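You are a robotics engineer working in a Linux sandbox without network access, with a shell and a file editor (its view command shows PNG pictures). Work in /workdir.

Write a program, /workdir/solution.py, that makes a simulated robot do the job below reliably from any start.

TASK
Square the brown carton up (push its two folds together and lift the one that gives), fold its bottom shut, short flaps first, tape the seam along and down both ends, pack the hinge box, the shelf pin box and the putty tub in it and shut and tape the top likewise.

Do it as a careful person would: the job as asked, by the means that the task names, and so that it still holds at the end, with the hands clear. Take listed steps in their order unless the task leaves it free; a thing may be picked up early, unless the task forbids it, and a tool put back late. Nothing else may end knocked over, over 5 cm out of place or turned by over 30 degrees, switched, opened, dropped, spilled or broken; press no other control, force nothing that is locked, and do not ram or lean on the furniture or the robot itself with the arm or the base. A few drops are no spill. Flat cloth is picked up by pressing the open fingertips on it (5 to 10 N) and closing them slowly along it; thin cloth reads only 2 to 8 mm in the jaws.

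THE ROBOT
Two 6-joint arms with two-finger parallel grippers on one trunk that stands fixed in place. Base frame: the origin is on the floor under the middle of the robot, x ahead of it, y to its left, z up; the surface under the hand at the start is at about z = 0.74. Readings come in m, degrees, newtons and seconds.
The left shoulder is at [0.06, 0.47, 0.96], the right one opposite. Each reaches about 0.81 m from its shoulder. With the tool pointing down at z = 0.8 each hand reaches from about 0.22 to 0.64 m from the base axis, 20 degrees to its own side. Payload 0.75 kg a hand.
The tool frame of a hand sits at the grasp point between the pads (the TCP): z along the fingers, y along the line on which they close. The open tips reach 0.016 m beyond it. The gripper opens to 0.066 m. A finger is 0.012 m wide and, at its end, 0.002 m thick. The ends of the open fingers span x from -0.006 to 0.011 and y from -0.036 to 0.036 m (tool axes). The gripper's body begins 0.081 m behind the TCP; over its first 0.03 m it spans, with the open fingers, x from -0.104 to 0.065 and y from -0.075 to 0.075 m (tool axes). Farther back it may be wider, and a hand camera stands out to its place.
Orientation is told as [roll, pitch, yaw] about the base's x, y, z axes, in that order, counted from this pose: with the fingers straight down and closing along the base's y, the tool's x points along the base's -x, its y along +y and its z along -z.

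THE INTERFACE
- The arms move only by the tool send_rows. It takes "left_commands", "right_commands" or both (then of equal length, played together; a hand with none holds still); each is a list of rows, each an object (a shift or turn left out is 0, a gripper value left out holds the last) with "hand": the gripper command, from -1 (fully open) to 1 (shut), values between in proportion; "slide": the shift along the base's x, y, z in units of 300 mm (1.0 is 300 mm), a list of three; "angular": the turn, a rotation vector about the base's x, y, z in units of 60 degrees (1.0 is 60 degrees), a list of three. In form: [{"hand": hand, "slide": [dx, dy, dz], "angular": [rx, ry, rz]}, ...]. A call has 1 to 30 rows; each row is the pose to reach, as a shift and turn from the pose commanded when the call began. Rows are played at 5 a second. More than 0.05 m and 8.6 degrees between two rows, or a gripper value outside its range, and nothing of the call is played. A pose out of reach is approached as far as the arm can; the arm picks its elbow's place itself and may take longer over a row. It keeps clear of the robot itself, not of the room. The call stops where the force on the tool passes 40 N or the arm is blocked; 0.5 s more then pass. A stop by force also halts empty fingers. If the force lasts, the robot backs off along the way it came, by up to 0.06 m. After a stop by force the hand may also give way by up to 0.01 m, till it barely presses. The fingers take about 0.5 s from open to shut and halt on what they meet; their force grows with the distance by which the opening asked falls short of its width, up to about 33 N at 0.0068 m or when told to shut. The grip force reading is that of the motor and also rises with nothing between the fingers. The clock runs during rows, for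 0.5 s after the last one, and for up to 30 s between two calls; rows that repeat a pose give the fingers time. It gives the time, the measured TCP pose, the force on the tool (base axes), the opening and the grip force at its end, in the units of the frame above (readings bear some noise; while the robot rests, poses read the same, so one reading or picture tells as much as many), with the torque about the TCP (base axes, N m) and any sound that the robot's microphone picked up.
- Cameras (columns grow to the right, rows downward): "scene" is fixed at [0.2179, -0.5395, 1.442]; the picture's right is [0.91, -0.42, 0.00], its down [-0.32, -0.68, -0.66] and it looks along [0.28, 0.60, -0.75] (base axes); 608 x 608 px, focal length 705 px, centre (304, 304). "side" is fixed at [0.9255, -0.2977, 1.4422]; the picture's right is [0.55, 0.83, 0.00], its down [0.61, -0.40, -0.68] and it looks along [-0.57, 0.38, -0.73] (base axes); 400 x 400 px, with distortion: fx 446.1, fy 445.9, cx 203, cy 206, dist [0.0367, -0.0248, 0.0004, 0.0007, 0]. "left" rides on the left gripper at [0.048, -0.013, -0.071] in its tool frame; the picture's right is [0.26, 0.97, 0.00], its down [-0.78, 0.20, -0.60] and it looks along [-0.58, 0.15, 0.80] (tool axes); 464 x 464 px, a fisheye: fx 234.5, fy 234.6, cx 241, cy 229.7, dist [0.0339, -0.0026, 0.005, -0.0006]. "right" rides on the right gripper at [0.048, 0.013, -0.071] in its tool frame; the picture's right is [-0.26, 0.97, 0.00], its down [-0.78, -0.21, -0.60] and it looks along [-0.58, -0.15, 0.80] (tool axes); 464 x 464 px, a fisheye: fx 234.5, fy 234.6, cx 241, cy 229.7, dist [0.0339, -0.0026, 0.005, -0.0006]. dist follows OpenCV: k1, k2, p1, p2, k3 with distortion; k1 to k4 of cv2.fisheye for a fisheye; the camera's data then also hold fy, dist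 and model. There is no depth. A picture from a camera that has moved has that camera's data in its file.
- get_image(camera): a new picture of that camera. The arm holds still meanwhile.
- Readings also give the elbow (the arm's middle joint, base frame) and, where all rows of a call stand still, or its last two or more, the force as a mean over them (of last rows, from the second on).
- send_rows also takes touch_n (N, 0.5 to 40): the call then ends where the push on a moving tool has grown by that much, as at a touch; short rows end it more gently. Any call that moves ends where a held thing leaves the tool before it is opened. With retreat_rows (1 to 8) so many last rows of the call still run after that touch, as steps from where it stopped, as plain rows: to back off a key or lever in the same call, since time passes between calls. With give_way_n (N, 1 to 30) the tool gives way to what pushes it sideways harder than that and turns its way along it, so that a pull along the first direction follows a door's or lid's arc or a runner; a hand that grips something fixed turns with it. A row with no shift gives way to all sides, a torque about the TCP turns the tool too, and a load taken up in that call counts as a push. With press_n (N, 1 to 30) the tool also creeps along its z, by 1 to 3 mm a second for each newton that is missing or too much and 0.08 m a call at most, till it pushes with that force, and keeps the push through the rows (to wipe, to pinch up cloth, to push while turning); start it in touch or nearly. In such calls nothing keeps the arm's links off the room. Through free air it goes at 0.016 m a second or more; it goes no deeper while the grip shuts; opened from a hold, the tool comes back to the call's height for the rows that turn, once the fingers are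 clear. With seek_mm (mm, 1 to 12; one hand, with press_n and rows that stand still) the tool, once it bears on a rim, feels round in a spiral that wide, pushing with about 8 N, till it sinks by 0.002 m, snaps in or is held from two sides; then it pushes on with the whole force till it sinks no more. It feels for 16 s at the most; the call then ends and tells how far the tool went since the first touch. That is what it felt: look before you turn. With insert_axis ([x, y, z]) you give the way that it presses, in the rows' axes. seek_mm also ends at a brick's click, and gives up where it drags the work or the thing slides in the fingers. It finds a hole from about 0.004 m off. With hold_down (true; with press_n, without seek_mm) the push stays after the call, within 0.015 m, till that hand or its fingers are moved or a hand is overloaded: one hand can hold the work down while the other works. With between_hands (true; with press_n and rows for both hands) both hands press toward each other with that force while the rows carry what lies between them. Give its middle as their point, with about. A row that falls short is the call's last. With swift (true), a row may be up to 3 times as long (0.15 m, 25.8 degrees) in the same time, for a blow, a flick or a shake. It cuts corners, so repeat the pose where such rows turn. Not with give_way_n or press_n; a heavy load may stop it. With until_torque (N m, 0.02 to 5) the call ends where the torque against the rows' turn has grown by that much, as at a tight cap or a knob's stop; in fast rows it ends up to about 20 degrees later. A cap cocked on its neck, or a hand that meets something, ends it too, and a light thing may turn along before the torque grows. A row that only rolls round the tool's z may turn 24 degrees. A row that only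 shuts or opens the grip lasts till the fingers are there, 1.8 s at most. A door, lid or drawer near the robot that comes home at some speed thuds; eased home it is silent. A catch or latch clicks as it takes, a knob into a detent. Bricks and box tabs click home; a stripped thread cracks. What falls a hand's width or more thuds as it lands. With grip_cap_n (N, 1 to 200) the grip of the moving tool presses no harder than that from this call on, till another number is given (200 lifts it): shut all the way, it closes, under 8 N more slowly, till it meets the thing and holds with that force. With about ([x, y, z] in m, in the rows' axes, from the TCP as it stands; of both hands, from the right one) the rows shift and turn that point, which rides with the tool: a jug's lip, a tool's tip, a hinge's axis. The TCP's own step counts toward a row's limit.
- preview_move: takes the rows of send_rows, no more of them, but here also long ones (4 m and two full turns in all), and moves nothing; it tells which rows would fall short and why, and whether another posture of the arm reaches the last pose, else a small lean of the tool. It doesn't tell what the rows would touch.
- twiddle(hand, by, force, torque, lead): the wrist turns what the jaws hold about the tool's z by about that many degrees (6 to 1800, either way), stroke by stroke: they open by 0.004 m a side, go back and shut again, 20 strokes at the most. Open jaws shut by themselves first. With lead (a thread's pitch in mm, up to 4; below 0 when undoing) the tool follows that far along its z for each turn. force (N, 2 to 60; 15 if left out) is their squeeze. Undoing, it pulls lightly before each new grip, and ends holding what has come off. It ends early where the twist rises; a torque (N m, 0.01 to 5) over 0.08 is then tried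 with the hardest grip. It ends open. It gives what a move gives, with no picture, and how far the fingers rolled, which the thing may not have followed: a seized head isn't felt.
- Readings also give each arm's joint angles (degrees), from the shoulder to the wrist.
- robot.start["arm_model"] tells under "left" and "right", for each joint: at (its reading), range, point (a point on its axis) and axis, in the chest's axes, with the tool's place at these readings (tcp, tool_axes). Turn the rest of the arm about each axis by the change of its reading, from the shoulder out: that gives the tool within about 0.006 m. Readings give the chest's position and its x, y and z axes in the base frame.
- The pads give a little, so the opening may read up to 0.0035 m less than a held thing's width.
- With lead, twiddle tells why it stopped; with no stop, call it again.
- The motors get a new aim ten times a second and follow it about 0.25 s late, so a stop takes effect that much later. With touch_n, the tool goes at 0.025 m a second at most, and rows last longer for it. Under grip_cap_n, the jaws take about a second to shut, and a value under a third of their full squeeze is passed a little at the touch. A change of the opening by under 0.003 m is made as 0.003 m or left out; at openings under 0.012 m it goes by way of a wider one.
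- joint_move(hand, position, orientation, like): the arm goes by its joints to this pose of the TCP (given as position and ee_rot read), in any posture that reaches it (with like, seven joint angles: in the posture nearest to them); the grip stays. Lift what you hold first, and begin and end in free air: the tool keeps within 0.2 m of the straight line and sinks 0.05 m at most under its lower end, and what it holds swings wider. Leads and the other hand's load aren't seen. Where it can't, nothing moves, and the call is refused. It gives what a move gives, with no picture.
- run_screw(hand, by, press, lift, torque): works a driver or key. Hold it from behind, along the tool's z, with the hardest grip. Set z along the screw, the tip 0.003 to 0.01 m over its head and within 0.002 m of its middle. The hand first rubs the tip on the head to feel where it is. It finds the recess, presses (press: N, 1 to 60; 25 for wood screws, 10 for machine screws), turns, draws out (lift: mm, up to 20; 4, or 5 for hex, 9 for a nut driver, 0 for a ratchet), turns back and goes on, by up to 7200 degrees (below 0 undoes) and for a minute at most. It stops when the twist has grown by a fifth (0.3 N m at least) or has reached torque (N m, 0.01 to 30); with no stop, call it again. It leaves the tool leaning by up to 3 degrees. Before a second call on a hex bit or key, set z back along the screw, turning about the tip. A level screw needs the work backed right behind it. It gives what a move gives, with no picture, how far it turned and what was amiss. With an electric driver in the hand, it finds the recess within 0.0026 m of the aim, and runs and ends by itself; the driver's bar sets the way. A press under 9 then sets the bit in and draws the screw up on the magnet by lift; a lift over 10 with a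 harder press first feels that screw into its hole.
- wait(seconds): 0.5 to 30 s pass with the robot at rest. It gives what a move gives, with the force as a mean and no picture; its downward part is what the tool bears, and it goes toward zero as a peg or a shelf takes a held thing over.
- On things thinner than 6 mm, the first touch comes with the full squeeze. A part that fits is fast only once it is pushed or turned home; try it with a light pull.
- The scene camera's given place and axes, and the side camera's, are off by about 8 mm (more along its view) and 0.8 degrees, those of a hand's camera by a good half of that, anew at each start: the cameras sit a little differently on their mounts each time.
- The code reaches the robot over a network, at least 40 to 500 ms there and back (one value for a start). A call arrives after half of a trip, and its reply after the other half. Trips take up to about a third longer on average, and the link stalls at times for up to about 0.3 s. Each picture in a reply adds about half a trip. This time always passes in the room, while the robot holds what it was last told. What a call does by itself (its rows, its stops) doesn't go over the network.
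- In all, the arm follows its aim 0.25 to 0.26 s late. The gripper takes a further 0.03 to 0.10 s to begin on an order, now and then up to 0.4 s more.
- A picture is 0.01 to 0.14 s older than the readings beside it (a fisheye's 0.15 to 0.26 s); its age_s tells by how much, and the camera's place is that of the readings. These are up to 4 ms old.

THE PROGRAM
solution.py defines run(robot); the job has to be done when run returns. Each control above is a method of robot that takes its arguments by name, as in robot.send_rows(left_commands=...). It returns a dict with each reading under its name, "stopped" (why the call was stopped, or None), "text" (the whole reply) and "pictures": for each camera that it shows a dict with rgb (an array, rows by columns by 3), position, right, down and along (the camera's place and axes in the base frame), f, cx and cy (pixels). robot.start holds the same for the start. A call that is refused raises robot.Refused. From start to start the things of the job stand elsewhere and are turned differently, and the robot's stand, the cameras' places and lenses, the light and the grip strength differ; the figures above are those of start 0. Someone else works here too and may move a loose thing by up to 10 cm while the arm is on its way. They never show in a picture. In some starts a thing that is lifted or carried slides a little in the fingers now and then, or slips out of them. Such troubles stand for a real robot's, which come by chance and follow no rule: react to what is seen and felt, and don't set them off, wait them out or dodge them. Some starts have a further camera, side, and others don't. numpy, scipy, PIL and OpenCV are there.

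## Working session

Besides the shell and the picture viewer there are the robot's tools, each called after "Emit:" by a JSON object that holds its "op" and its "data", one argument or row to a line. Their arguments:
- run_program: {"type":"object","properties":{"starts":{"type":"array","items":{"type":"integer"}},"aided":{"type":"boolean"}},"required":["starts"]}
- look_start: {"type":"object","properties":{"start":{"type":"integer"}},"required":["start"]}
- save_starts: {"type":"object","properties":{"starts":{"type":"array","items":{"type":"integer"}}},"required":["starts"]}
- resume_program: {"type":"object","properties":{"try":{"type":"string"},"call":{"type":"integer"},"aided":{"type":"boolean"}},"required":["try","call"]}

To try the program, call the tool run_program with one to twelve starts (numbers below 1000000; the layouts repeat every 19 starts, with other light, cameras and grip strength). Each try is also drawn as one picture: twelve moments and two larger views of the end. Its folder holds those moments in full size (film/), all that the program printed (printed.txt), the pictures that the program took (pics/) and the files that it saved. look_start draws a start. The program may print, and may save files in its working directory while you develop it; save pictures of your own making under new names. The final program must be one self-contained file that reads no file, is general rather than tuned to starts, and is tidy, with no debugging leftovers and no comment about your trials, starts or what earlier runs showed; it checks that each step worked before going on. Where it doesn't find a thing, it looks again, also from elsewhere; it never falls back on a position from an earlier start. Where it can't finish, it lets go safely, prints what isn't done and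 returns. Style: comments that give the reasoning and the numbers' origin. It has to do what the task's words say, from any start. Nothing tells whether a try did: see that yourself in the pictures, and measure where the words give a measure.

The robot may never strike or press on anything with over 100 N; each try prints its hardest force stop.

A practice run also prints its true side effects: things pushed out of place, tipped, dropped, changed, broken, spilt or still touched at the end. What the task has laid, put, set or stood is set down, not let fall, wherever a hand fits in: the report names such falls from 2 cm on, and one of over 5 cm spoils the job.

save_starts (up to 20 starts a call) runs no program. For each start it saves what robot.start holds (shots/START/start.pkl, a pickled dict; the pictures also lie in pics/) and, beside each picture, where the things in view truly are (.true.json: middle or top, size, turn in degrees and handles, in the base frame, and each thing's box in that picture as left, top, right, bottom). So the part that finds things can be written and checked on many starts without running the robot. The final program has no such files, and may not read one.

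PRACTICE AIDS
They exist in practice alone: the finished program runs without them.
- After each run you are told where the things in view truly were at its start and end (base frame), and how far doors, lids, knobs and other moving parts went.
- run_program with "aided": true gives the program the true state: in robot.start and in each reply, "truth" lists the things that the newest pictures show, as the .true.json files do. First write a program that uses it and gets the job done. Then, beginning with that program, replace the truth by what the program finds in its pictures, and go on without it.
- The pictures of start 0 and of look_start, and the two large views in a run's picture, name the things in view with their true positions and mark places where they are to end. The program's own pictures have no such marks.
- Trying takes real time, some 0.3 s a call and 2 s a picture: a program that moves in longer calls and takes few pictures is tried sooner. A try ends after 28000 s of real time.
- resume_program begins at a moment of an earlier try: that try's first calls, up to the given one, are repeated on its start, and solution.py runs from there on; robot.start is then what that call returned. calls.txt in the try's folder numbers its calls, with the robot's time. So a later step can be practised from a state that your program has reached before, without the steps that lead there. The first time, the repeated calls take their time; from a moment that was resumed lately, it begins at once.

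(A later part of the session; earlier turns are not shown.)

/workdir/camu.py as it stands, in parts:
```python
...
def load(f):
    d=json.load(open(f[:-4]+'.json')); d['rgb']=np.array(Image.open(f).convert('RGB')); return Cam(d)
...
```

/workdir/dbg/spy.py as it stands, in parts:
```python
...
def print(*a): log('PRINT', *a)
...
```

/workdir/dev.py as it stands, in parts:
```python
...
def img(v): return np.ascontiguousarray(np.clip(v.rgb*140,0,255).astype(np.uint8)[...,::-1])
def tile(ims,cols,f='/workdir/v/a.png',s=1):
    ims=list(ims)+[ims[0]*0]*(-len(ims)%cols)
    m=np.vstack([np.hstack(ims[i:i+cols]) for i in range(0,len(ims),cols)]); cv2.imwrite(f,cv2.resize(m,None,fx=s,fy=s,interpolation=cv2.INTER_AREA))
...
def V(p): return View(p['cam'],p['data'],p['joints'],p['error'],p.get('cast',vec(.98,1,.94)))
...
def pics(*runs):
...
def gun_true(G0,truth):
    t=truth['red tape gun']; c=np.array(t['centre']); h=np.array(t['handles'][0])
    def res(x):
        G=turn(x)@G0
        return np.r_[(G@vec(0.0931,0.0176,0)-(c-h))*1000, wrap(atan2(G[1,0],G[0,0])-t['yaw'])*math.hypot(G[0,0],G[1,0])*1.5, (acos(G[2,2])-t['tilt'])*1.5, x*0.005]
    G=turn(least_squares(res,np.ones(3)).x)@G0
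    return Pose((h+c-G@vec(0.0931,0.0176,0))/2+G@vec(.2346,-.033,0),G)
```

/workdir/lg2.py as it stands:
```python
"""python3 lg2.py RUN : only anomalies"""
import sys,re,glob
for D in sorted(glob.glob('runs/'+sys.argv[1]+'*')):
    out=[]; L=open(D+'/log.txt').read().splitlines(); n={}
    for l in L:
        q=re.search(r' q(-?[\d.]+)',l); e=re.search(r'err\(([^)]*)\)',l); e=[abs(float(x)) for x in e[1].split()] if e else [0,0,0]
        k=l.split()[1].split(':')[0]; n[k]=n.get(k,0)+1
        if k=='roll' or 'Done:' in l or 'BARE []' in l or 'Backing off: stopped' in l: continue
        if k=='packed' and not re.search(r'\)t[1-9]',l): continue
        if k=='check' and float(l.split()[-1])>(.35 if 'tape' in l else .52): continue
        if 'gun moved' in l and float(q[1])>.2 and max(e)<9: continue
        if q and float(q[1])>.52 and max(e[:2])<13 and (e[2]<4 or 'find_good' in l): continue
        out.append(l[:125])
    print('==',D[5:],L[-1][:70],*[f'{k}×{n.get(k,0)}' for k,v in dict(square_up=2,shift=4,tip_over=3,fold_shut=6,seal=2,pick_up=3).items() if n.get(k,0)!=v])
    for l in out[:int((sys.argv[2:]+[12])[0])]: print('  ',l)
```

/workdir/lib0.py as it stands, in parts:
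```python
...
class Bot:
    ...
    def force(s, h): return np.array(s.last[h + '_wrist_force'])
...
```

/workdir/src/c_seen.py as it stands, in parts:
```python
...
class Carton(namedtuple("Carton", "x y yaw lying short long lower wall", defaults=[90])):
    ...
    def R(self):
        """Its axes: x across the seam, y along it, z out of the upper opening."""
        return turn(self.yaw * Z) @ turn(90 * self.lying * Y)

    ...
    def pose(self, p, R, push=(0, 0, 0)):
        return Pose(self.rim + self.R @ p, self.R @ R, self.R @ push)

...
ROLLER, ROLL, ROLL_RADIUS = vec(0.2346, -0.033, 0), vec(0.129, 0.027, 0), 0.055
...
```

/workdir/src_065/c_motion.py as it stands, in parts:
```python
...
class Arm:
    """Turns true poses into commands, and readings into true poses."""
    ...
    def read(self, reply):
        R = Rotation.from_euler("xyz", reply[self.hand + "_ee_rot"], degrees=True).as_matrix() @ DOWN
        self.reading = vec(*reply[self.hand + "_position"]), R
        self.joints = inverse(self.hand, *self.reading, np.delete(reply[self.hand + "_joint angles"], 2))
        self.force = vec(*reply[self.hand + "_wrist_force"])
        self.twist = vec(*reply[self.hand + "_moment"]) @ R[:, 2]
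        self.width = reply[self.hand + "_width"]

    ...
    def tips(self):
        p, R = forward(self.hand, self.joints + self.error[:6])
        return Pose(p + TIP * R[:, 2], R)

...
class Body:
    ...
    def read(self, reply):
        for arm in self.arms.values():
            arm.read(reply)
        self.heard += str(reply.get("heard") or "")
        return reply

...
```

Emit:
{"op": "run_program", "data": {
  "starts": [11,12,14,15,16,17,18,0],
  "aided": true
}}

```text
start 11: the program ran to its end; ended at 879 s after 412 calls; force stops 0; side effects: none; picture: runs/066_start11/film.png
truly, at the start (base frame, m): brown carton middle [0.38, -0.045, 0.742], turned 90.0 degrees; hinge box middle [0.321, 0.436, 0.77], turned 67.0 degrees; brown carton inside top [0.425, -0.045, 0.818], turned 90.0 degrees; shelf pin box middle [0.406, 0.406, 0.767], turned 75.0 degrees; putty tub middle [0.486, 0.378, 0.772], turned 70.0 degrees; brown carton left top flap middle [0.295, -0.08, 0.748], turned to 0.0 degrees (shut 90.0, open 0.0); brown carton front top flap middle [0.291, -0.045, 0.742], turned to 0.0 degrees (shut 90.0, open 0.0); brown carton back top flap middle [0.291, 0.105, 0.751], turned to 0.0 degrees (shut 90.0, open 0.0); brown carton left wall middle [0.38, -0.08, 0.748], turned to 2.0 degrees (shut 90.0, open 0.0); returns board middle [0.401, 0.408, 0.746], turned 70.0 degrees; brown carton back wall middle [0.38, 0.105, 0.751], turned to 178.0 degrees (shut 90.0, open 0.0); brown carton right top flap middle [0.295, 0.14, 0.744], turned to -0.0 degrees (shut 90.0, open 0.0); brown carton left bottom flap middle [0.465, -0.08, 0.748], turned to 0.0 degrees (shut 90.0, open 0.0); brown carton front bottom flap middle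 [0.469, -0.045, 0.742], turned to 0.0 degrees (shut 90.0, open 0.0); brown carton back bottom flap middle [0.469, 0.105, 0.751], turned to 0.0 degrees (shut 90.0, open 0.0); red tape gun middle [0.417, -0.298, 0.769], turned 1.0 degrees
truly, at the end (base frame, m): brown carton middle [0.324, -0.06, 0.792], turned 133.0 degrees; hinge box middle [0.353, 0.053, 0.765], turned -134.0 degrees; brown carton inside top [0.38, -0.007, 0.748], turned 133.0 degrees; shelf pin box middle [0.399, 0.014, 0.758], turned -137.0 degrees; putty tub middle [0.45, -0.033, 0.767], turned 177.0 degrees; brown carton right top flap middle [0.33, 0.046, 0.839], turned to 89.9 degrees (shut 90.0, open 0.0); brown carton right wall middle [0.304, 0.074, 0.792], turned to 89.9 degrees (shut 90.0, open 0.0); red tape gun middle [0.412, -0.304, 0.769], turned 1.0 degrees; brown carton left top flap middle [0.43, -0.061, 0.839], turned to 89.9 degrees (shut 90.0, open 0.0); brown carton left wall middle [0.457, -0.089, 0.792], turned to 89.9 degrees (shut 90.0, open 0.0); brown carton back top flap middle [0.408, 0.019, 0.843], turned to 90.2 degrees (shut 90.0, open 0.0); brown carton front top flap middle [0.352, -0.034, 0.843], turned to 90.2 degrees (shut 90.0, open 0.0); brown carton back wall middle [0.436, 0.045, 0.792], turned to 90.1 degrees (shut 90.0, open 0.0); brown carton left bottom flap middle [0.43, -0.061, 0.745], turned to 89.7 degrees (shut 90.0, open 0.0); brown carton back bottom flap middle [0.408, 0.019, 0.742], turned to 90.0 degrees (shut 90.0, open 0.0); brown carton front bottom flap middle [0.352, -0.034, 0.742], turned to 90.0 degrees (shut 90.0, open 0.0)
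truly, parts that move: brown carton left top flap turns from 90 (shut) to 0 (open) degrees: 0 at the start, 0 to 100.7 on the way, 89.9 at the end; brown carton front top flap turns from 90 (shut) to 0 (open) degrees: 0 at the start, -0.2 to 90.3 on the way, 90.2 at the end; brown carton back top flap turns from 90 (shut) to 0 (open) degrees: 0 at the start, -3.9 to 90.3 on the way, 90.2 at the end; brown carton left wall turns from 90 (shut) to 0 (open) degrees: 2 at the start, 2 to 134.9 on the way, 89.9 at the end; brown carton back wall turns from 90 (shut) to 0 (open) degrees: 178 at the start, 45.1 to 178 on the way, 90.1 at the end; brown carton right top flap turns from 90 (shut) to 0 (open) degrees: -0 at the start, -0 to 98 on the way, 89.9 at the end; brown carton left bottom flap turns from 90 (shut) to 0 (open) degrees: 0 at the start, 0 to 101.2 on the way, 89.7 at the end; brown carton front bottom flap turns from 90 (shut) to 0 (open) degrees: 0 at the start, -1.5 to 90.3 on the way, 90 at the end
[410] PRINT Done: tape the top

start 12: the program ran to its end; ended at 1099 s after 505 calls; force stops 1, the hardest at 40 N; side effects: none; picture: runs/066_start12/film.png
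truly, at the start (base frame, m): hinge box middle [0.385, 0.343, 0.77], turned 75.0 degrees; brown carton inside top [0.425, -0.145, 0.818], turned 90.0 degrees; shelf pin box middle [0.474, 0.325, 0.767], turned 83.0 degrees; putty tub middle [0.557, 0.309, 0.772], turned 79.0 degrees; brown carton right wall middle [0.38, 0.04, 0.744], turned to 2.0 degrees (shut 90.0, open 0.0); brown carton left top flap middle [0.295, -0.18, 0.748], turned to 0.0 degrees (shut 90.0, open 0.0); brown carton front top flap middle [0.291, -0.145, 0.742], turned to 0.0 degrees (shut 90.0, open 0.0); brown carton left wall middle [0.38, -0.18, 0.748], turned to 2.0 degrees (shut 90.0, open 0.0); brown carton right top flap middle [0.295, 0.04, 0.744], turned to -0.0 degrees (shut 90.0, open 0.0); returns board middle [0.469, 0.326, 0.746], turned 79.0 degrees; brown carton back wall middle [0.38, 0.005, 0.751], turned to 178.0 degrees (shut 90.0, open 0.0); brown carton right bottom flap middle [0.465, 0.04, 0.744], turned to -0.0 degrees (shut 90.0, open 0.0); brown carton back top flap middle [0.291, 0.005, 0.751], turned to 0.0 degrees (shut 90.0, open 0.0); brown carton back bottom flap middle [0.469, 0.005, 0.751], turned to 0.0 degrees (shut 90.0, open 0.0); brown carton left bottom flap middle [0.465, -0.18, 0.748], turned to 0.0 degrees (shut 90.0, open 0.0); brown carton front bottom flap middle [0.469, -0.145, 0.742], turned to 0.0 degrees (shut 90.0, open 0.0)
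truly, at the end (base frame, m): brown carton middle [0.323, -0.067, 0.792], turned 133.0 degrees; hinge box middle [0.349, 0.045, 0.765], turned -134.0 degrees; brown carton inside top [0.38, -0.014, 0.748], turned 133.0 degrees; shelf pin box middle [0.395, 0.003, 0.758], turned -138.0 degrees; putty tub middle [0.444, -0.045, 0.767], turned -176.0 degrees; brown carton right top flap middle [0.329, 0.042, 0.839], turned to 89.9 degrees (shut 90.0, open 0.0); brown carton right wall middle [0.302, 0.069, 0.792], turned to 88.2 degrees (shut 90.0, open 0.0); brown carton left top flap middle [0.428, -0.067, 0.839], turned to 89.9 degrees (shut 90.0, open 0.0); red tape gun middle [0.447, -0.399, 0.769], turned 28.0 degrees; brown carton left wall middle [0.454, -0.094, 0.792], turned to 88.2 degrees (shut 90.0, open 0.0); brown carton back top flap middle [0.405, 0.015, 0.843], turned to 90.2 degrees (shut 90.0, open 0.0); brown carton front top flap middle [0.351, -0.041, 0.843], turned to 90.2 degrees (shut 90.0, open 0.0); brown carton right bottom flap middle [0.329, 0.042, 0.745], turned to 89.7 degrees (shut 90.0, open 0.0); brown carton back wall middle [0.433, 0.041, 0.792], turned to 91.8 degrees (shut 90.0, open 0.0); carton leaflet middle [0.719, -0.031, 0.873], turned -97.0 degrees; brown carton left bottom flap middle [0.427, -0.067, 0.745], turned to 89.7 degrees (shut 90.0, open 0.0)
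truly, parts that move: brown carton right wall turns from 90 (shut) to 0 (open) degrees: 2 at the start, 2 to 134.3 on the way, 88.2 at the end; brown carton left top flap turns from 90 (shut) to 0 (open) degrees: 0 at the start, 0 to 100.4 on the way, 89.9 at the end; brown carton front top flap turns from 90 (shut) to 0 (open) degrees: 0 at the start, -0.3 to 90.3 on the way, 90.2 at the end; brown carton left wall turns from 90 (shut) to 0 (open) degrees: 2 at the start, 2 to 134.3 on the way, 88.2 at the end; brown carton right top flap turns from 90 (shut) to 0 (open) degrees: -0 at the start, -0 to 98.2 on the way, 89.9 at the end; brown carton back wall turns from 90 (shut) to 0 (open) degrees: 178 at the start, 45.7 to 178 on the way, 91.8 at the end; brown carton right bottom flap turns from 90 (shut) to 0 (open) degrees: -0 at the start, -0 to 99.4 on the way, 89.7 at the end; brown carton back top flap turns from 90 (shut) to 0 (open) degrees: 0 at the start, -2 to 90.3 on the way, 90.2 at the end
[503] PRINT Done: tape the top

start 14: the program ran to its end; ended at 932 s after 435 calls; force stops 0; side effects: none; picture: runs/066_start14/film.png
truly, at the start (base frame, m): hinge box middle [0.469, 0.385, 0.77], turned -100.0 degrees; brown carton inside top [0.421, -0.052, 0.818], turned 91.0 degrees; shelf pin box middle [0.38, 0.395, 0.767], turned -92.0 degrees; putty tub middle [0.296, 0.405, 0.772], turned -97.0 degrees; brown carton left wall middle [0.377, -0.088, 0.748], turned to 2.0 degrees (shut 90.0, open 0.0); brown carton left top flap middle [0.292, -0.09, 0.748], turned to 0.0 degrees (shut 90.0, open 0.0); brown carton front top flap middle [0.287, -0.055, 0.742], turned to 0.0 degrees (shut 90.0, open 0.0); brown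 carton back wall middle [0.373, 0.097, 0.751], turned to 178.0 degrees (shut 90.0, open 0.0); brown carton left bottom flap middle [0.462, -0.086, 0.748], turned to 0.0 degrees (shut 90.0, open 0.0); brown carton front bottom flap middle [0.465, -0.051, 0.742], turned to 0.0 degrees (shut 90.0, open 0.0); brown carton back top flap middle [0.284, 0.095, 0.751], turned to 0.0 degrees (shut 90.0, open 0.0); brown carton back bottom flap middle [0.462, 0.099, 0.751], turned to 0.0 degrees (shut 90.0, open 0.0); red tape gun middle [0.406, -0.299, 0.769], turned -1.0 degrees; returns board middle [0.385, 0.395, 0.746], turned -97.0 degrees; carton leaflet middle [0.728, 0.154, 0.873], turned -98.0 degrees
truly, at the end (base frame, m): brown carton middle [0.322, -0.066, 0.792], turned 133.0 degrees; hinge box middle [0.35, 0.045, 0.765], turned 48.0 degrees; brown carton inside top [0.378, -0.013, 0.748], turned 133.0 degrees; shelf pin box middle [0.395, 0.007, 0.758], turned 43.0 degrees; putty tub middle [0.444, -0.038, 0.767], turned 11.0 degrees; brown carton right top flap middle [0.327, 0.044, 0.839], turned to 89.9 degrees (shut 90.0, open 0.0); brown carton right wall middle [0.3, 0.071, 0.792], turned to 87.7 degrees (shut 90.0, open 0.0); red tape gun middle [0.398, -0.305, 0.769], turned -2.0 degrees; brown carton left top flap middle [0.426, -0.066, 0.839], turned to 89.9 degrees (shut 90.0, open 0.0); brown carton left wall middle [0.453, -0.093, 0.792], turned to 87.7 degrees (shut 90.0, open 0.0); brown carton back top flap middle [0.402, 0.017, 0.843], turned to 89.9 degrees (shut 90.0, open 0.0); brown carton front top flap middle [0.35, -0.04, 0.843], turned to 90.2 degrees (shut 90.0, open 0.0); brown carton back wall middle [0.43, 0.043, 0.792], turned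 to 92.3 degrees (shut 90.0, open 0.0); brown carton left bottom flap middle [0.425, -0.066, 0.745], turned to 89.7 degrees (shut 90.0, open 0.0); brown carton back bottom flap middle [0.402, 0.017, 0.742], turned to 90.0 degrees (shut 90.0, open 0.0); returns board middle [0.385, 0.395, 0.746], turned -97.0 degrees
truly, parts that move: brown carton left wall turns from 90 (shut) to 0 (open) degrees: 2 at the start, 2 to 133.8 on the way, 87.7 at the end; brown carton left top flap turns from 90 (shut) to 0 (open) degrees: 0 at the start, 0 to 100.7 on the way, 89.9 at the end; brown carton front top flap turns from 90 (shut) to 0 (open) degrees: 0 at the start, -0.1 to 90.3 on the way, 90.2 at the end; brown carton back wall turns from 90 (shut) to 0 (open) degrees: 178 at the start, 46.2 to 178 on the way, 92.3 at the end; brown carton left bottom flap turns from 90 (shut) to 0 (open) degrees: 0 at the start, 0 to 101.1 on the way, 89.7 at the end; brown carton front bottom flap turns from 90 (shut) to 0 (open) degrees: 0 at the start, 0 to 90.3 on the way, 90 at the end; brown carton back top flap turns from 90 (shut) to 0 (open) degrees: 0 at the start, -4 to 90 on the way, 89.9 at the end; brown carton back bottom flap turns from 90 (shut) to 0 (open) degrees: 0 at the start, 0 to 90.3 on the way, 90 at the end
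[433] PRINT Done: tape the top

start 15: the program ran to its end; ended at 792 s after 416 calls; force stops 0; side effects: none; picture: runs/066_start15/film.png
truly, at the start (base frame, m): hinge box middle [0.462, 0.351, 0.77], turned -100.0 degrees; brown carton inside top [0.425, -0.095, 0.818], turned 90.0 degrees; shelf pin box middle [0.372, 0.361, 0.767], turned -92.0 degrees; putty tub middle [0.288, 0.372, 0.772], turned -97.0 degrees; brown carton left wall middle [0.38, -0.13, 0.748], turned to 2.0 degrees (shut 90.0, open 0.0); brown carton front top flap middle [0.291, -0.095, 0.742], turned to 0.0 degrees (shut 90.0, open 0.0); brown carton back wall middle [0.38, 0.055, 0.751], turned to 178.0 degrees (shut 90.0, open 0.0); brown carton left top flap middle [0.295, -0.13, 0.748], turned to 0.0 degrees (shut 90.0, open 0.0); brown carton back top flap middle [0.291, 0.055, 0.751], turned to 0.0 degrees (shut 90.0, open 0.0); brown carton front bottom flap middle [0.469, -0.095, 0.742], turned to 0.0 degrees (shut 90.0, open 0.0); brown carton left bottom flap middle [0.465, -0.13, 0.748], turned to 0.0 degrees (shut 90.0, open 0.0); brown carton right wall middle [0.38, 0.09, 0.744], turned to 2.0 degrees (shut 90.0, open 0.0); brown carton back bottom flap middle [0.469, 0.055, 0.751], turned to 0.0 degrees (shut 90.0, open 0.0); brown carton right top flap middle [0.295, 0.09, 0.744], turned to -0.0 degrees (shut 90.0, open 0.0); brown carton right bottom flap middle [0.465, 0.09, 0.744], turned to -0.0 degrees (shut 90.0, open 0.0); returns board middle [0.377, 0.361, 0.746], turned -97.0 degrees
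truly, at the end (base frame, m): brown carton middle [0.325, -0.069, 0.792], turned 134.0 degrees; hinge box middle [0.352, 0.037, 0.765], turned 47.0 degrees; shelf pin box middle [0.399, -0.002, 0.758], turned 44.0 degrees; putty tub middle [0.447, -0.049, 0.767], turned 8.0 degrees; brown carton right top flap middle [0.33, 0.037, 0.839], turned to 89.9 degrees (shut 90.0, open 0.0); brown carton right wall middle [0.304, 0.065, 0.792], turned to 89.9 degrees (shut 90.0, open 0.0); brown carton left top flap middle [0.432, -0.069, 0.839], turned to 89.9 degrees (shut 90.0, open 0.0); brown carton left wall middle [0.458, -0.097, 0.792], turned to 89.9 degrees (shut 90.0, open 0.0); brown carton back top flap middle [0.409, 0.011, 0.843], turned to 90.2 degrees (shut 90.0, open 0.0); red tape gun middle [0.366, -0.348, 0.769], turned 4.0 degrees; brown carton front top flap middle [0.353, -0.043, 0.843], turned to 90.2 degrees (shut 90.0, open 0.0); brown carton back wall middle [0.436, 0.037, 0.792], turned to 90.1 degrees (shut 90.0, open 0.0); brown carton left bottom flap middle [0.432, -0.069, 0.745], turned to 89.7 degrees (shut 90.0, open 0.0); returns board middle [0.377, 0.361, 0.746], turned -97.0 degrees; brown carton back bottom flap middle [0.409, 0.011, 0.742], turned to 90.0 degrees (shut 90.0, open 0.0); carton leaflet middle [0.71, 0.038, 0.873], turned -91.0 degrees
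truly, parts that move: brown carton left wall turns from 90 (shut) to 0 (open) degrees: 2 at the start, 2 to 135 on the way, 89.9 at the end; brown carton front top flap turns from 90 (shut) to 0 (open) degrees: 0 at the start, -0.7 to 90.3 on the way, 90.2 at the end; brown carton back wall turns from 90 (shut) to 0 (open) degrees: 178 at the start, 45 to 178 on the way, 90.1 at the end; brown carton left top flap turns from 90 (shut) to 0 (open) degrees: 0 at the start, 0 to 100.7 on the way, 89.9 at the end; brown carton back top flap turns from 90 (shut) to 0 (open) degrees: 0 at the start, -3.5 to 90.3 on the way, 90.2 at the end; brown carton front bottom flap turns from 90 (shut) to 0 (open) degrees: 0 at the start, -1.5 to 90.3 on the way, 90 at the end; brown carton left bottom flap turns from 90 (shut) to 0 (open) degrees: 0 at the start, 0 to 100.9 on the way, 89.7 at the end; brown carton right wall turns from 90 (shut) to 0 (open) degrees: 2 at the start, 2 to 135 on the way, 89.9 at the end
[414] PRINT Done: tape the top

start 16: the program ran to its end; ended at 831 s after 431 calls; force stops 0; side effects: none; picture: runs/066_start16/film.png
truly, at the start (base frame, m): brown carton middle [0.364, -0.082, 0.742], turned 90.0 degrees; hinge box middle [0.361, 0.431, 0.77], turned 73.0 degrees; brown carton inside top [0.409, -0.082, 0.818], turned 90.0 degrees; shelf pin box middle [0.448, 0.41, 0.767], turned 81.0 degrees; putty tub middle [0.531, 0.389, 0.772], turned 76.0 degrees; brown carton back top flap middle [0.274, 0.067, 0.751], turned to 0.0 degrees (shut 90.0, open 0.0); brown carton front top flap middle [0.275, -0.083, 0.742], turned to 0.0 degrees (shut 90.0, open 0.0); returns board middle [0.443, 0.411, 0.746], turned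 76.0 degrees; brown carton back wall middle [0.363, 0.068, 0.751], turned to 178.0 degrees (shut 90.0, open 0.0); brown carton left top flap middle [0.279, -0.118, 0.748], turned to 0.0 degrees (shut 90.0, open 0.0); brown carton right top flap middle [0.278, 0.102, 0.744], turned to -0.0 degrees (shut 90.0, open 0.0); brown carton left wall middle [0.364, -0.117, 0.748], turned to 2.0 degrees (shut 90.0, open 0.0); brown carton right wall middle [0.363, 0.103, 0.744], turned to 2.0 degrees (shut 90.0, open 0.0); brown carton back bottom flap middle [0.452, 0.069, 0.751], turned to 0.0 degrees (shut 90.0, open 0.0); brown carton front bottom flap middle [0.453, -0.081, 0.742], turned to 0.0 degrees (shut 90.0, open 0.0); brown carton left bottom flap middle [0.449, -0.116, 0.748], turned to 0.0 degrees (shut 90.0, open 0.0)
truly, at the end (base frame, m): brown carton middle [0.321, -0.067, 0.792], turned 133.0 degrees; hinge box middle [0.35, 0.038, 0.765], turned -133.0 degrees; brown carton inside top [0.377, -0.015, 0.748], turned 133.0 degrees; shelf pin box middle [0.392, -0.003, 0.758], turned -138.0 degrees; putty tub middle [0.441, -0.049, 0.767], turned -177.0 degrees; brown carton back top flap middle [0.414, 0.019, 0.87], turned to 46.0 degrees (shut 90.0, open 0.0); brown carton right top flap middle [0.327, 0.039, 0.841], turned to 86.6 degrees (shut 90.0, open 0.0); brown carton front top flap middle [0.338, -0.051, 0.873], turned to 38.5 degrees (shut 90.0, open 0.0); brown carton right wall middle [0.302, 0.068, 0.792], turned to 89.9 degrees (shut 90.0, open 0.0); brown carton back wall middle [0.434, 0.037, 0.792], turned to 90.1 degrees (shut 90.0, open 0.0); brown carton left top flap middle [0.427, -0.069, 0.841], turned to 86.5 degrees (shut 90.0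, open 0.0); red tape gun middle [0.573, -0.291, 0.789], turned 119.0 degrees; brown carton right bottom flap middle [0.328, 0.039, 0.745], turned to 89.7 degrees (shut 90.0, open 0.0); brown carton back bottom flap middle [0.406, 0.011, 0.742], turned to 90.0 degrees (shut 90.0, open 0.0); returns board middle [0.443, 0.411, 0.746], turned 76.0 degrees; brown carton left wall middle [0.453, -0.097, 0.792], turned to 89.9 degrees (shut 90.0, open 0.0)
truly, parts that move: brown carton back top flap turns from 90 (shut) to 0 (open) degrees: 0 at the start, -1.3 to 85.9 on the way, 46 at the end; brown carton front top flap turns from 90 (shut) to 0 (open) degrees: 0 at the start, -0.5 to 68.6 on the way, 38.5 at the end; brown carton back wall turns from 90 (shut) to 0 (open) degrees: 178 at the start, 45.9 to 178 on the way, 90.1 at the end; brown carton left top flap turns from 90 (shut) to 0 (open) degrees: 0 at the start, 0 to 101.2 on the way, 86.5 at the end; brown carton right top flap turns from 90 (shut) to 0 (open) degrees: -0 at the start, -0 to 96.1 on the way, 86.6 at the end; brown carton left wall turns from 90 (shut) to 0 (open) degrees: 2 at the start, 2 to 134.1 on the way, 89.9 at the end; brown carton right wall turns from 90 (shut) to 0 (open) degrees: 2 at the start, 2 to 89.9 on the way, 89.9 at the end; brown carton back bottom flap turns from 90 (shut) to 0 (open) degrees: 0 at the start, 0 to 90.3 on the way, 90 at the end
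[429] PRINT Gave up, as the tape gun is not to be seen. Not done: tape the top

start 17: the program ran to its end; ended at 822 s after 420 calls; force stops 0; side effects: none; picture: runs/066_start17/film.png
truly, at the start (base frame, m): brown carton middle [0.38, -0.095, 0.742], turned 90.0 degrees; hinge box middle [0.336, 0.346, 0.77], turned 82.0 degrees; brown carton inside top [0.425, -0.095, 0.818], turned 90.0 degrees; shelf pin box middle [0.426, 0.34, 0.767], turned 90.0 degrees; putty tub middle [0.511, 0.334, 0.772], turned 86.0 degrees; brown carton left wall middle [0.38, -0.13, 0.748], turned to 2.0 degrees (shut 90.0, open 0.0); brown carton left top flap middle [0.295, -0.13, 0.748], turned to 0.0 degrees (shut 90.0, open 0.0); brown carton front top flap middle [0.291, -0.095, 0.742], turned to 0.0 degrees (shut 90.0, open 0.0); brown carton back wall middle [0.38, 0.055, 0.751], turned to 178.0 degrees (shut 90.0, open 0.0); brown carton back top flap middle [0.291, 0.055, 0.751], turned to 0.0 degrees (shut 90.0, open 0.0); brown carton left bottom flap middle [0.465, -0.13, 0.748], turned to 0.0 degrees (shut 90.0, open 0.0); brown carton front bottom flap middle [0.469, -0.095, 0.742], turned to 0.0 degrees (shut 90.0, open 0.0); brown carton back bottom flap middle [0.469, 0.055, 0.751], turned to 0.0 degrees (shut 90.0, open 0.0); brown carton right bottom flap middle [0.465, 0.09, 0.744], turned to -0.0 degrees (shut 90.0, open 0.0); returns board middle [0.421, 0.34, 0.746], turned 86.0 degrees; red tape gun middle [0.378, -0.313, 0.769], turned 8.0 degrees
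truly, at the end (base frame, m): brown carton middle [0.321, -0.064, 0.792], turned 133.0 degrees; hinge box middle [0.348, 0.052, 0.765], turned -138.0 degrees; brown carton inside top [0.377, -0.012, 0.748], turned 133.0 degrees; brown carton right top flap middle [0.327, 0.042, 0.839], turned to 89.9 degrees (shut 90.0, open 0.0); brown carton right wall middle [0.301, 0.07, 0.792], turned to 89.9 degrees (shut 90.0, open 0.0); brown carton left top flap middle [0.428, -0.065, 0.839], turned to 89.9 degrees (shut 90.0, open 0.0); red tape gun middle [0.373, -0.313, 0.769], turned 8.0 degrees; brown carton left wall middle [0.454, -0.093, 0.792], turned to 89.9 degrees (shut 90.0, open 0.0); brown carton back top flap middle [0.406, 0.015, 0.843], turned to 90.2 degrees (shut 90.0, open 0.0); brown carton front top flap middle [0.349, -0.038, 0.843], turned to 90.2 degrees (shut 90.0, open 0.0); brown carton back wall middle [0.433, 0.041, 0.792], turned to 90.1 degrees (shut 90.0, open 0.0); brown carton left bottom flap middle [0.428, -0.065, 0.745], turned to 89.7 degrees (shut 90.0, open 0.0); carton leaflet middle [0.744, -0.038, 0.873], turned -83.0 degrees; returns board middle [0.421, 0.34, 0.746], turned 86.0 degrees; brown carton back bottom flap middle [0.406, 0.015, 0.742], turned to 90.0 degrees (shut 90.0, open 0.0); brown carton front bottom flap middle [0.349, -0.038, 0.742], turned to 90.0 degrees (shut 90.0, open 0.0)
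truly, parts that move: brown carton left wall turns from 90 (shut) to 0 (open) degrees: 2 at the start, 2 to 133.8 on the way, 89.9 at the end; brown carton left top flap turns from 90 (shut) to 0 (open) degrees: 0 at the start, 0 to 100.4 on the way, 89.9 at the end; brown carton front top flap turns from 90 (shut) to 0 (open) degrees: 0 at the start, -0.2 to 90.3 on the way, 90.2 at the end; brown carton back wall turns from 90 (shut) to 0 (open) degrees: 178 at the start, 46.3 to 178 on the way, 90.1 at the end; brown carton back top flap turns from 90 (shut) to 0 (open) degrees: 0 at the start, -4 to 90.3 on the way, 90.2 at the end; brown carton left bottom flap turns from 90 (shut) to 0 (open) degrees: 0 at the start, 0 to 100.9 on the way, 89.7 at the end; brown carton front bottom flap turns from 90 (shut) to 0 (open) degrees: 0 at the start, -0.9 to 90.3 on the way, 90 at the end; brown carton back bottom flap turns from 90 (shut) to 0 (open) degrees: 0 at the start, -0.8 to 90.3 on the way, 90 at the end
[418] PRINT Done: tape the top

start 18: the program ran to its end; ended at 858 s after 415 calls; force stops 0; side effects: none; picture: runs/066_start18/film.png
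truly, at the start (base frame, m): hinge box middle [0.525, 0.327, 0.77], turned -91.0 degrees; brown carton inside top [0.425, -0.145, 0.818], turned 90.0 degrees; shelf pin box middle [0.435, 0.323, 0.767], turned -83.0 degrees; putty tub middle [0.35, 0.319, 0.772], turned -87.0 degrees; brown carton front top flap middle [0.291, -0.145, 0.742], turned to 0.0 degrees (shut 90.0, open 0.0); brown carton back top flap middle [0.291, 0.005, 0.751], turned to 0.0 degrees (shut 90.0, open 0.0); brown carton left top flap middle [0.295, -0.18, 0.748], turned to 0.0 degrees (shut 90.0, open 0.0); brown carton back wall middle [0.38, 0.005, 0.751], turned to 178.0 degrees (shut 90.0, open 0.0); brown carton left wall middle [0.38, -0.18, 0.748], turned to 2.0 degrees (shut 90.0, open 0.0); brown carton right top flap middle [0.295, 0.04, 0.744], turned to -0.0 degrees (shut 90.0, open 0.0); brown carton right wall middle [0.38, 0.04, 0.744], turned to 2.0 degrees (shut 90.0, open 0.0); brown carton front bottom flap middle [0.469, -0.145, 0.742], turned to 0.0 degrees (shut 90.0, open 0.0); brown carton left bottom flap middle [0.465, -0.18, 0.748], turned to 0.0 degrees (shut 90.0, open 0.0); brown carton back bottom flap middle [0.469, 0.005, 0.751], turned to 0.0 degrees (shut 90.0, open 0.0); brown carton right bottom flap middle [0.465, 0.04, 0.744], turned to -0.0 degrees (shut 90.0, open 0.0); returns board middle [0.44, 0.323, 0.746], turned -87.0 degrees
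truly, at the end (base frame, m): brown carton middle [0.319, -0.07, 0.792], turned 131.0 degrees; hinge box middle [0.35, 0.037, 0.765], turned 45.0 degrees; brown carton inside top [0.376, -0.019, 0.748], turned 131.0 degrees; shelf pin box middle [0.399, -0.002, 0.758], turned 41.0 degrees; putty tub middle [0.443, -0.05, 0.767], turned 18.0 degrees; brown carton right top flap middle [0.327, 0.036, 0.839], turned to 89.9 degrees (shut 90.0, open 0.0); brown carton right wall middle [0.302, 0.065, 0.792], turned to 89.9 degrees (shut 90.0, open 0.0); brown carton left top flap middle [0.425, -0.074, 0.839], turned to 89.9 degrees (shut 90.0, open 0.0); red tape gun middle [0.408, -0.37, 0.769], turned 8.0 degrees; brown carton left wall middle [0.45, -0.103, 0.792], turned to 89.9 degrees (shut 90.0, open 0.0); brown carton back top flap middle [0.405, 0.006, 0.843], turned to 90.2 degrees (shut 90.0, open 0.0); brown carton front top flap middle [0.347, -0.045, 0.843], turned to 90.2 degrees (shut 90.0, open 0.0); carton leaflet middle [0.712, -0.106, 0.873], turned -96.0 degrees; brown carton right bottom flap middle [0.327, 0.036, 0.745], turned to 89.7 degrees (shut 90.0, open 0.0); brown carton back wall middle [0.434, 0.032, 0.792], turned to 90.1 degrees (shut 90.0, open 0.0); brown carton left bottom flap middle [0.425, -0.074, 0.745], turned to 89.7 degrees (shut 90.0, open 0.0)
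truly, parts that move: brown carton front top flap turns from 90 (shut) to 0 (open) degrees: 0 at the start, -0.3 to 90.3 on the way, 90.2 at the end; brown carton back top flap turns from 90 (shut) to 0 (open) degrees: 0 at the start, -4.2 to 90.3 on the way, 90.2 at the end; brown carton left top flap turns from 90 (shut) to 0 (open) degrees: 0 at the start, 0 to 100.5 on the way, 89.9 at the end; brown carton back wall turns from 90 (shut) to 0 (open) degrees: 178 at the start, 45 to 178 on the way, 90.1 at the end; brown carton left wall turns from 90 (shut) to 0 (open) degrees: 2 at the start, 2 to 135 on the way, 89.9 at the end; brown carton right top flap turns from 90 (shut) to 0 (open) degrees: -0 at the start, -0 to 97.9 on the way, 89.9 at the end; brown carton right wall turns from 90 (shut) to 0 (open) degrees: 2 at the start, 2 to 135 on the way, 89.9 at the end; brown carton front bottom flap turns from 90 (shut) to 0 (open) degrees: 0 at the start, -1.5 to 90.3 on the way, 90 at the end
[413] PRINT Done: tape the top

start 0: the program ran to its end; ended at 943 s after 468 calls; force stops 0; side effects: none; picture: runs/066_start0/film.png
truly, at the start (base frame, m): brown carton middle [0.38, -0.095, 0.742], turned 90.0 degrees; hinge box middle [0.45, 0.378, 0.77], turned -94.0 degrees; brown carton inside top [0.425, -0.095, 0.818], turned 90.0 degrees; shelf pin box middle [0.36, 0.38, 0.767], turned -86.0 degrees; putty tub middle [0.275, 0.381, 0.772], turned -91.0 degrees; brown carton front top flap middle [0.291, -0.095, 0.742], turned to 0.0 degrees (shut 90.0, open 0.0); brown carton back top flap middle [0.291, 0.055, 0.751], turned to 0.0 degrees (shut 90.0, open 0.0); brown carton left top flap middle [0.295, -0.13,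 0.748], turned to 0.0 degrees (shut 90.0, open 0.0); brown carton back wall middle [0.38, 0.055, 0.751], turned to 178.0 degrees (shut 90.0, open 0.0); brown carton left wall middle [0.38, -0.13, 0.748], turned to 2.0 degrees (shut 90.0, open 0.0); returns board middle [0.365, 0.379, 0.746], turned -91.0 degrees; brown carton right top flap middle [0.295, 0.09, 0.744], turned to -0.0 degrees (shut 90.0, open 0.0); brown carton left bottom flap middle [0.465, -0.13, 0.748], turned to 0.0 degrees (shut 90.0, open 0.0); brown carton front bottom flap middle [0.469, -0.095, 0.742], turned to 0.0 degrees (shut 90.0, open 0.0); brown carton back bottom flap middle [0.469, 0.055, 0.751], turned to 0.0 degrees (shut 90.0, open 0.0); red tape gun middle [0.384, -0.331, 0.769], turned 11.0 degrees
truly, at the end (base frame, m): brown carton middle [0.326, -0.069, 0.792], turned 135.0 degrees; hinge box middle [0.347, 0.042, 0.765], turned 48.0 degrees; brown carton inside top [0.381, -0.015, 0.748], turned 135.0 degrees; shelf pin box middle [0.398, -0.003, 0.759], turned 43.0 degrees; putty tub middle [0.452, -0.048, 0.767], turned 11.0 degrees; brown carton right top flap middle [0.33, 0.037, 0.839], turned to 89.7 degrees (shut 90.0, open 0.0); brown carton right wall middle [0.303, 0.065, 0.792], turned to 89.9 degrees (shut 90.0, open 0.0); brown carton left top flap middle [0.433, -0.067, 0.839], turned to 89.7 degrees (shut 90.0, open 0.0); brown carton left wall middle [0.46, -0.095, 0.792], turned to 89.9 degrees (shut 90.0, open 0.0); red tape gun middle [0.382, -0.334, 0.769], turned 11.0 degrees; brown carton back top flap middle [0.409, 0.012, 0.843], turned to 89.4 degrees (shut 90.0, open 0.0); brown carton front top flap middle [0.354, -0.042, 0.843], turned to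 89.7 degrees (shut 90.0, open 0.0); brown carton back wall middle [0.436, 0.039, 0.792], turned to 90.1 degrees (shut 90.0, open 0.0); carton leaflet middle [0.735, -0.024, 0.873], turned -84.0 degrees; brown carton left bottom flap middle [0.433, -0.068, 0.745], turned to 89.7 degrees (shut 90.0, open 0.0); returns board middle [0.365, 0.379, 0.746], turned -91.0 degrees
truly, parts that move: brown carton front top flap turns from 90 (shut) to 0 (open) degrees: 0 at the start, -1.2 to 89.8 on the way, 89.7 at the end; brown carton back top flap turns from 90 (shut) to 0 (open) degrees: 0 at the start, -3 to 89.4 on the way, 89.4 at the end; brown carton left top flap turns from 90 (shut) to 0 (open) degrees: 0 at the start, 0 to 100.4 on the way, 89.7 at the end; brown carton back wall turns from 90 (shut) to 0 (open) degrees: 178 at the start, 45.5 to 178 on the way, 90.1 at the end; brown carton left wall turns from 90 (shut) to 0 (open) degrees: 2 at the start, 2 to 134.5 on the way, 89.9 at the end; brown carton right top flap turns from 90 (shut) to 0 (open) degrees: -0 at the start, -0 to 94.5 on the way, 89.7 at the end; brown carton left bottom flap turns from 90 (shut) to 0 (open) degrees: 0 at the start, 0 to 100.4 on the way, 89.7 at the end; brown carton front bottom flap turns from 90 (shut) to 0 (open) degrees: 0 at the start, -1.4 to 90.1 on the way, 90 at the end
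[466] PRINT Done: tape the top
```

```bash
cd /workdir; sed -i "s/if k=='roll' or/if k in('roll','flat') or/" lg2.py; python3 lg2.py 066 14
```

```text
== 066_start0 [466] PRINT Done: tape the top fold_shut×7
   [103] STOP catch_short_flaps:4<fold_shut:12 stopped in row 8 (left hand): the arm was blocked (hand on something outside); th
== 066_start11 [410] PRINT Done: tape the top
   [154]     tape:5 gun moved (-1 -0 16) q0.58 err(0 4 12)
   [163]     tape_up_first_end:5 gun moved (9 0 -10) q0.44 err(4 3 12)
   [365]     tape:5 gun moved (-3 -0 18) q0.55 err(-2 3 16)
   [375]     tape_up_first_end:5 gun moved (10 0 -11) q0.44 err(3 3 14)
== 066_start12 [503] PRINT Done: tape the top shift×6 seal×3 pick_up×4
   [151] STOP grip:1<take_gun:12 stopped in row 1 (right hand): the force on the tool passed its limit at 40 N (the readings are
   [341] MOVED putty tub (557 309 772) (511 339 772) t 0 pick_up:1<pack:11
   [342] MOVED putty tub (511 339 772) (489 354 772) t 0 pause:1<pick_up:2
   [343] PRINT Backing off: the putty tub is no longer where it was seen
== 066_start14 [433] PRINT Done: tape the top shift×5
== 066_start15 [414] PRINT Done: tape the top
== 066_start16 [429] PRINT Gave up, as the tape gun is not to be seen. Not done: tape seal×3 pick_up×4
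   [260] STOP pick_up:13<pack:11 stopped in row 6 (left hand): the held thing left the tool; the commanded pose is now the measu
   [389] MOVED red tape gun (388 -295 770) (355 -248 769) t 0 seal:8<job:17
   [389] STOP seal:8<job:17 stopped in row 15 (right hand): the held thing left the tool; the commanded pose is now the measured
   [412] MOVED red tape gun (440 -365 898) (573 -291 789) t 90 tape:2<seal:9
   [412] STOP tape:2<seal:9 stopped in row 17 (right hand): the held thing left the tool; the commanded pose is now the measured
   [423] find_gun:3 (545 -143) 116 q0.33 err(41 25 30)
   [426] find_gun:3 (665 -240) 87 q0.25 err(161 -72 30)
   [429] find_gun:3 (505 -449) -119 q0.23 err(-14 -257 -119)
   [429] PRINT Gave up, as the tape gun is not to be seen. Not done: tape the top
== 066_start17 [418] PRINT Done: tape the top
== 066_start18 [413] PRINT Done: tape the top shift×6
   [368]     tape:5 gun moved (-3 -0 19) q0.39 err(-2 -3 -10)
```

```bash
cd /workdir && cat calls.py; sed -n '/^\[25[0-9]\]/,/^\[28/p' runs/066_start16/log.txt | cut -c1-130 | head; python3 - <<'E'
from dev import *
C=pickle.load(open('runs/066_start16/calls.pkl','rb'))
for c in C:
    r=c['rep']
    if c['n'] in (259,260,261) or 386<=c['n']<=390 or 407<=c['n']<=413:
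        h='left' if c['n']<300 else 'right'; T={t['name']:t for t in r.get('truth') or []}; t=T.get('red tape gun' if h=='right' else 'hinge box',{})
        print(c['n'],c['where'][:22],r['time_s'],np.array(r[h+'_position']),r[h+'_width'],r[h+'_grip_force'],np.array(r[h+'_wrist_force']).round(),t.get('centre'),t.get('tilt'),r.get('heard'),(r['stopped'] or '')[:400] if c['n']==412 else '')
E
grep -c "left the tool" runs/06[3-6]*/log.txt | grep -v ":0"; grep -h "STOP.*left the tool" runs/06[3-5]*/log.txt runs/05*/log.txt | cut -c1-80
```

```text
from dev import *
D=sorted(glob.glob('/workdir/runs/'+sys.argv[1]+'*'))[-1]; lo,hi=map(int,sys.argv[2:4]); keys=sys.argv[4:]
def mm(v): return '(' + ' '.join(f'{a * 1000:.0f}' for a in v) + ')'
for c in pickle.load(open(D+'/calls.pkl','rb')):
    if lo<=c['n']<=hi:
        r=c['rep']; T={t['name'].replace('brown carton ',''):t for t in r.get('truth') or []}; o=[]
        for h in HANDS:
            a=Arm(h); a.__dict__.update(c['arms'][h]); a.read(r); o.append(h[0].upper()+mm(a.pose.p)+'e'+mm(a.pose.p-a.aim.p)+'F'+mm(a.force/1000)+f'w{a.width*1000:.0f}')
        print(c['n'],*o,*[k[:9]+'='+(f"{t['now']:.0f}" if 'now' in t else mm(t['centre'])+f"y{t['yaw']:.0f}t{t['tilt']}") for k,t in sorted(T.items()) if any(q in k for q in keys)],r.get('heard') or '',r.get('stopped') or '')
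[251] find_good:3 shelf pin box (448 409 782) q0.87 err(0 -1 0)
[254] pick_up:2 shelf pin box (448 407 782) q0.90 err(-0 -3 0)
[260] STOP pick_up:13<pack:11 stopped in row 6 (left hand): the held thing left the tool; the commanded pose is now the measured o
[260] PRINT Backing off: stopped in row 6 (left hand): the held thing left the tool; the commanded pose is now the measured one
[266] pack:18 (374 48) -1  s0 l0 w90 err(-1 3 -1) q0.65 
[270] find_good:3 shelf pin box (449 407 770) q0.87 err(1 -0 -12)
[273] pick_up:2 shelf pin box (447 404 782) q0.90 err(-1 -3 0)
[296] pack:18 (375 48) -1  s0 l0 w90 err(-0 3 -1) q0.62 
[296] packed hinge(15 57 765)t0 shelf(18 -1 759)t0
[296] PRINT Done: pack the shelf pin box
260 pick_up:13<pack:11 526.2 [0.45 0.41 0.91] 0.0131 0.1 [-1. -1.  0.] [0.39, 0.1, 0.765] 0 None 
261 withdraw:6<attempt:7 529.3 [0.45 0.42 1.05] 0.0 17.1 [ 1.  1. -1.] [0.39, 0.1, 0.765] 0 None 
386 grip:1<take_gun:12 754.7 [ 0.36 -0.31  0.77] 0.0219 33.1 [ 2.  0. 11.] [0.388, -0.296, 0.769] 0 None 
387 pause:1<take_gun:13 755.9 [ 0.36 -0.31  0.77] 0.0219 33.2 [ 2.  1. 11.] [0.388, -0.296, 0.769] 0 None 
389 seal:8<job:17 760.4 [ 0.38 -0.25  0.91] 0.0 25.6 [-1. -0.  0.] [0.355, -0.248, 0.769] 0 None 
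390 lift_off:10<seal:10 761.5 [ 0.38 -0.25  0.91] 0.0 26.1 [-0. -0. -0.] [0.355, -0.248, 0.769] 0 None 
407 grip:1<take_gun:12 790.2 [ 0.32 -0.24  0.77] 0.0219 33.3 [0. 0. 9.] [0.354, -0.248, 0.769] 0 None 
408 pause:1<take_gun:13 791.3 [ 0.32 -0.24  0.77] 0.0219 33.1 [ 0. -1.  7.] [0.354, -0.248, 0.769] 0 None 
410 seal:8<job:17 798.4 [ 0.47 -0.36  0.95] 0.0216 32.8 [ 4. -1. -7.] [0.452, -0.341, 0.899] 87 None 
411 seal:8<job:17 799.9 [ 0.45 -0.39  0.95] 0.0216 33.2 [ 1.  0. -2.] [0.44, -0.365, 0.898] 94 None 
412 tape:2<seal:9 804.3 [ 0.54 -0.22  1.07] 0.0 25.1 [ 1. -1. -2.] [0.573, -0.291, 0.789] 90 thud stopped in row 17 (right hand): the held thing left the tool; the commanded pose is now the measured one
413 lift_off:10<seal:10 805.4 [ 0.54 -0.22  1.07] 0.0 26.4 [-1. -1. -0.] [0.573, -0.291, 0.789] 90 None 
runs/066_start16/log.txt:6
```

```bash
cd /workdir && cat > t29.py <<'E'
from dev import *
for D in sorted(sum([glob.glob('runs/'+a+'*') for a in sys.argv[1:]],[])):
    C=pickle.load(open(D+'/calls.pkl','rb')); out=[]
    for i,c in enumerate(C):
        if c['where'].startswith('grip:1<take_gun'):
            a=Arm('right'); a.__dict__.update(c['arms']['right']); a.read(c['rep']); T={t['name']:t for t in c['rep']['truth']}
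            g=gun_true(np.eye(3),T); j=max(k for k in range(i) if C[k]['where'].startswith('take_gun')); b=Arm('right'); b.__dict__.update(C[j]['arms']['right']); b.read(C[j]['rep'])
            out.append(f"e{(b.pose.p-b.aim.p)[2]*1000:.0f} F{b.force[2]:.0f}>{C[i-1]['rep']['right_wrist_force'][2]:.0f}>{a.force[2]:.0f} n{i-j-1} {((g.R.T@(a.tips.p-g.p)+ROLLER)*1000).round().astype(int)}")
    print(D[5:],' | '.join(out))
E
python3 t29.py 065 066; python3 calls.py 066_start12 146 156 gun | cut -d' ' -f1,9-24 | cut -c1-120; python3 calls.py 066_start0 101 105 "bottom flap" | cut -c1-170
```

```text
065_start10 e0 F2>2>3 n0 [ 41   1 -23] | e-2 F2>-3>-0 n1 [ 40   2 -22]
065_start13 e1 F6>6>5 n0 [ 55   4 -24] | e1 F6>14>8 n2 [ 54   5 -24] | e1 F9>9>10 n0 [ 55   5 -23]
065_start8 e-0 F1>1>7 n0 [ 41   0 -23] | e0 F2>2>6 n0 [ 43   0 -22]
065_start9 e-0 F1>1>7 n0 [ 44   0 -23] | e-0 F2>2>4 n0 [ 43   0 -23]
066_start0 e1 F3>1>-0 n1 [ 41   3 -23] | e1 F3>1>1 n2 [ 40   3 -23]
066_start11 e1 F2>2>6 n0 [ 37  -3 -22] | e1 F2>2>4 n0 [ 38  -3 -22]
066_start12 e3 F15>32>1 n4 [ 39   1 -25] | e3 F9>30>15 n4 [ 39   2 -25] | e2 F7>22>15 n4 [ 39   1 -25]
066_start14 e-1 F2>1>6 n2 [ 45   2 -23] | e1 F3>3>4 n0 [ 45   2 -22]
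066_start15 e2 F2>3>2 n1 [ 43   2 -22] | e2 F2>2>2 n1 [ 42   2 -22]
066_start16 e2 F2>3>6 n1 [ 45   3 -23] | e0 F2>2>11 n0 [ 46   3 -22] | e1 F3>3>9 n0 [ 41   4 -21]
066_start17 e1 F3>2>10 n1 [ 43  -1 -22] | e-0 F1>1>-1 n3 [ 46  -1 -21]
066_start18 e1 F2>2>6 n0 [ 54   6 -22] | e0 F2>2>5 n0 [ 54   5 -22]
146 R(406 -438 750)e(-1 -2 3)F(-4 -1 15)w44 red tape =(447 -398 769)y24t0  
147 R(406 -438 750)e(-0 -2 3)F(-14 -2 21)w44 red tape =(447 -398 769)y24t0  
148 R(407 -438 750)e(-0 -2 3)F(-7 -3 26)w44 red tape =(447 -398 769)y24t0  
149 R(407 -438 749)e(-0 -2 2)F(-8 -3 29)w43 red tape =(447 -398 769)y24t0  
150 R(407 -439 749)e(-0 -2 2)F(-20 -4 32)w43 red tape =(447 -398 769)y24t0  
151 R(412 -439 746)e(5 -3 -1)F(5 0 1)w21 red tape =(456 -408 776)y23t11  stopped in row
152 R(411 -439 747)e(-1 -0 0)F(-0 -0 -2)w21 red tape =(455 -408 775)y23t11  
153 R(597 -380 766)e(1 5 3)F(1 0 -2)w21 red tape =(443 -401 778)y25t6  
154 R(401 -435 749)e(2 1 3)F(2 0 2)w44 red tape =(439 -403 769)y27t0  
155 R(401 -438 924)e(2 -2 4)F(0 -0 -3)w44 red tape =(439 -403 769)y27t0  
156 R(379 -251 1051)e(-1 -1 1)F(0 -1 -3)w44 red tape =(439 -403 769)y27t0  
101 L(441 162 982)e(-0 0 0)F(-6 2 -0)w66 R(321 -132 987)e(-0 0 1)F(-2 -2 -1)w66 back bott=-1 front bot=-1 left bott=55 right bot=55  
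102 L(450 89 946)e(8 2 14)F(4 0 20)w65 R(324 -56 950)e(4 2 14)F(0 -1 22)w65 back bott=-1 front bot=-1 left bott=70 right bot=66  
103 L(451 100 950)e(27 20 8)F(-2 2 1)w66 R(324 -50 941)e(-16 3 -1)F(1 -1 1)w66 back bott=4 front bot=10 left bott=100 right bot=70  stopped in row 8 (left hand): the arm 
104 L(449 123 1025)e(-0 -3 5)F(1 0 -3)w66 R(322 -48 941)e(-2 1 -0)F(1 0 2)w66 back bott=4 front bot=1 left bott=99 right bot=66  
105 L(449 122 1028)e(-0 -3 8)F(3 -2 -2)w66 R(326 -73 1026)e(2 -0 6)F(1 1 -4)w66 back bott=1 front bot=1 left bott=58 right bot=55  
```

```bash
cd /workdir && python3 - <<'E'
from dev import *
P=pics('066_start16'); ims=[img(V(p)) for D,p in P if p['n'] in (423,426,409)]
ims+=[img(V(p)) for D,p in P if p['tag'].startswith('pick_up:1')][-2:]
ims+=[img(V(p)) for D,p in P if p['tag'].startswith('find_good')][:1]
tile(ims,3,s=.8)
E
```

```text
(no output)
```

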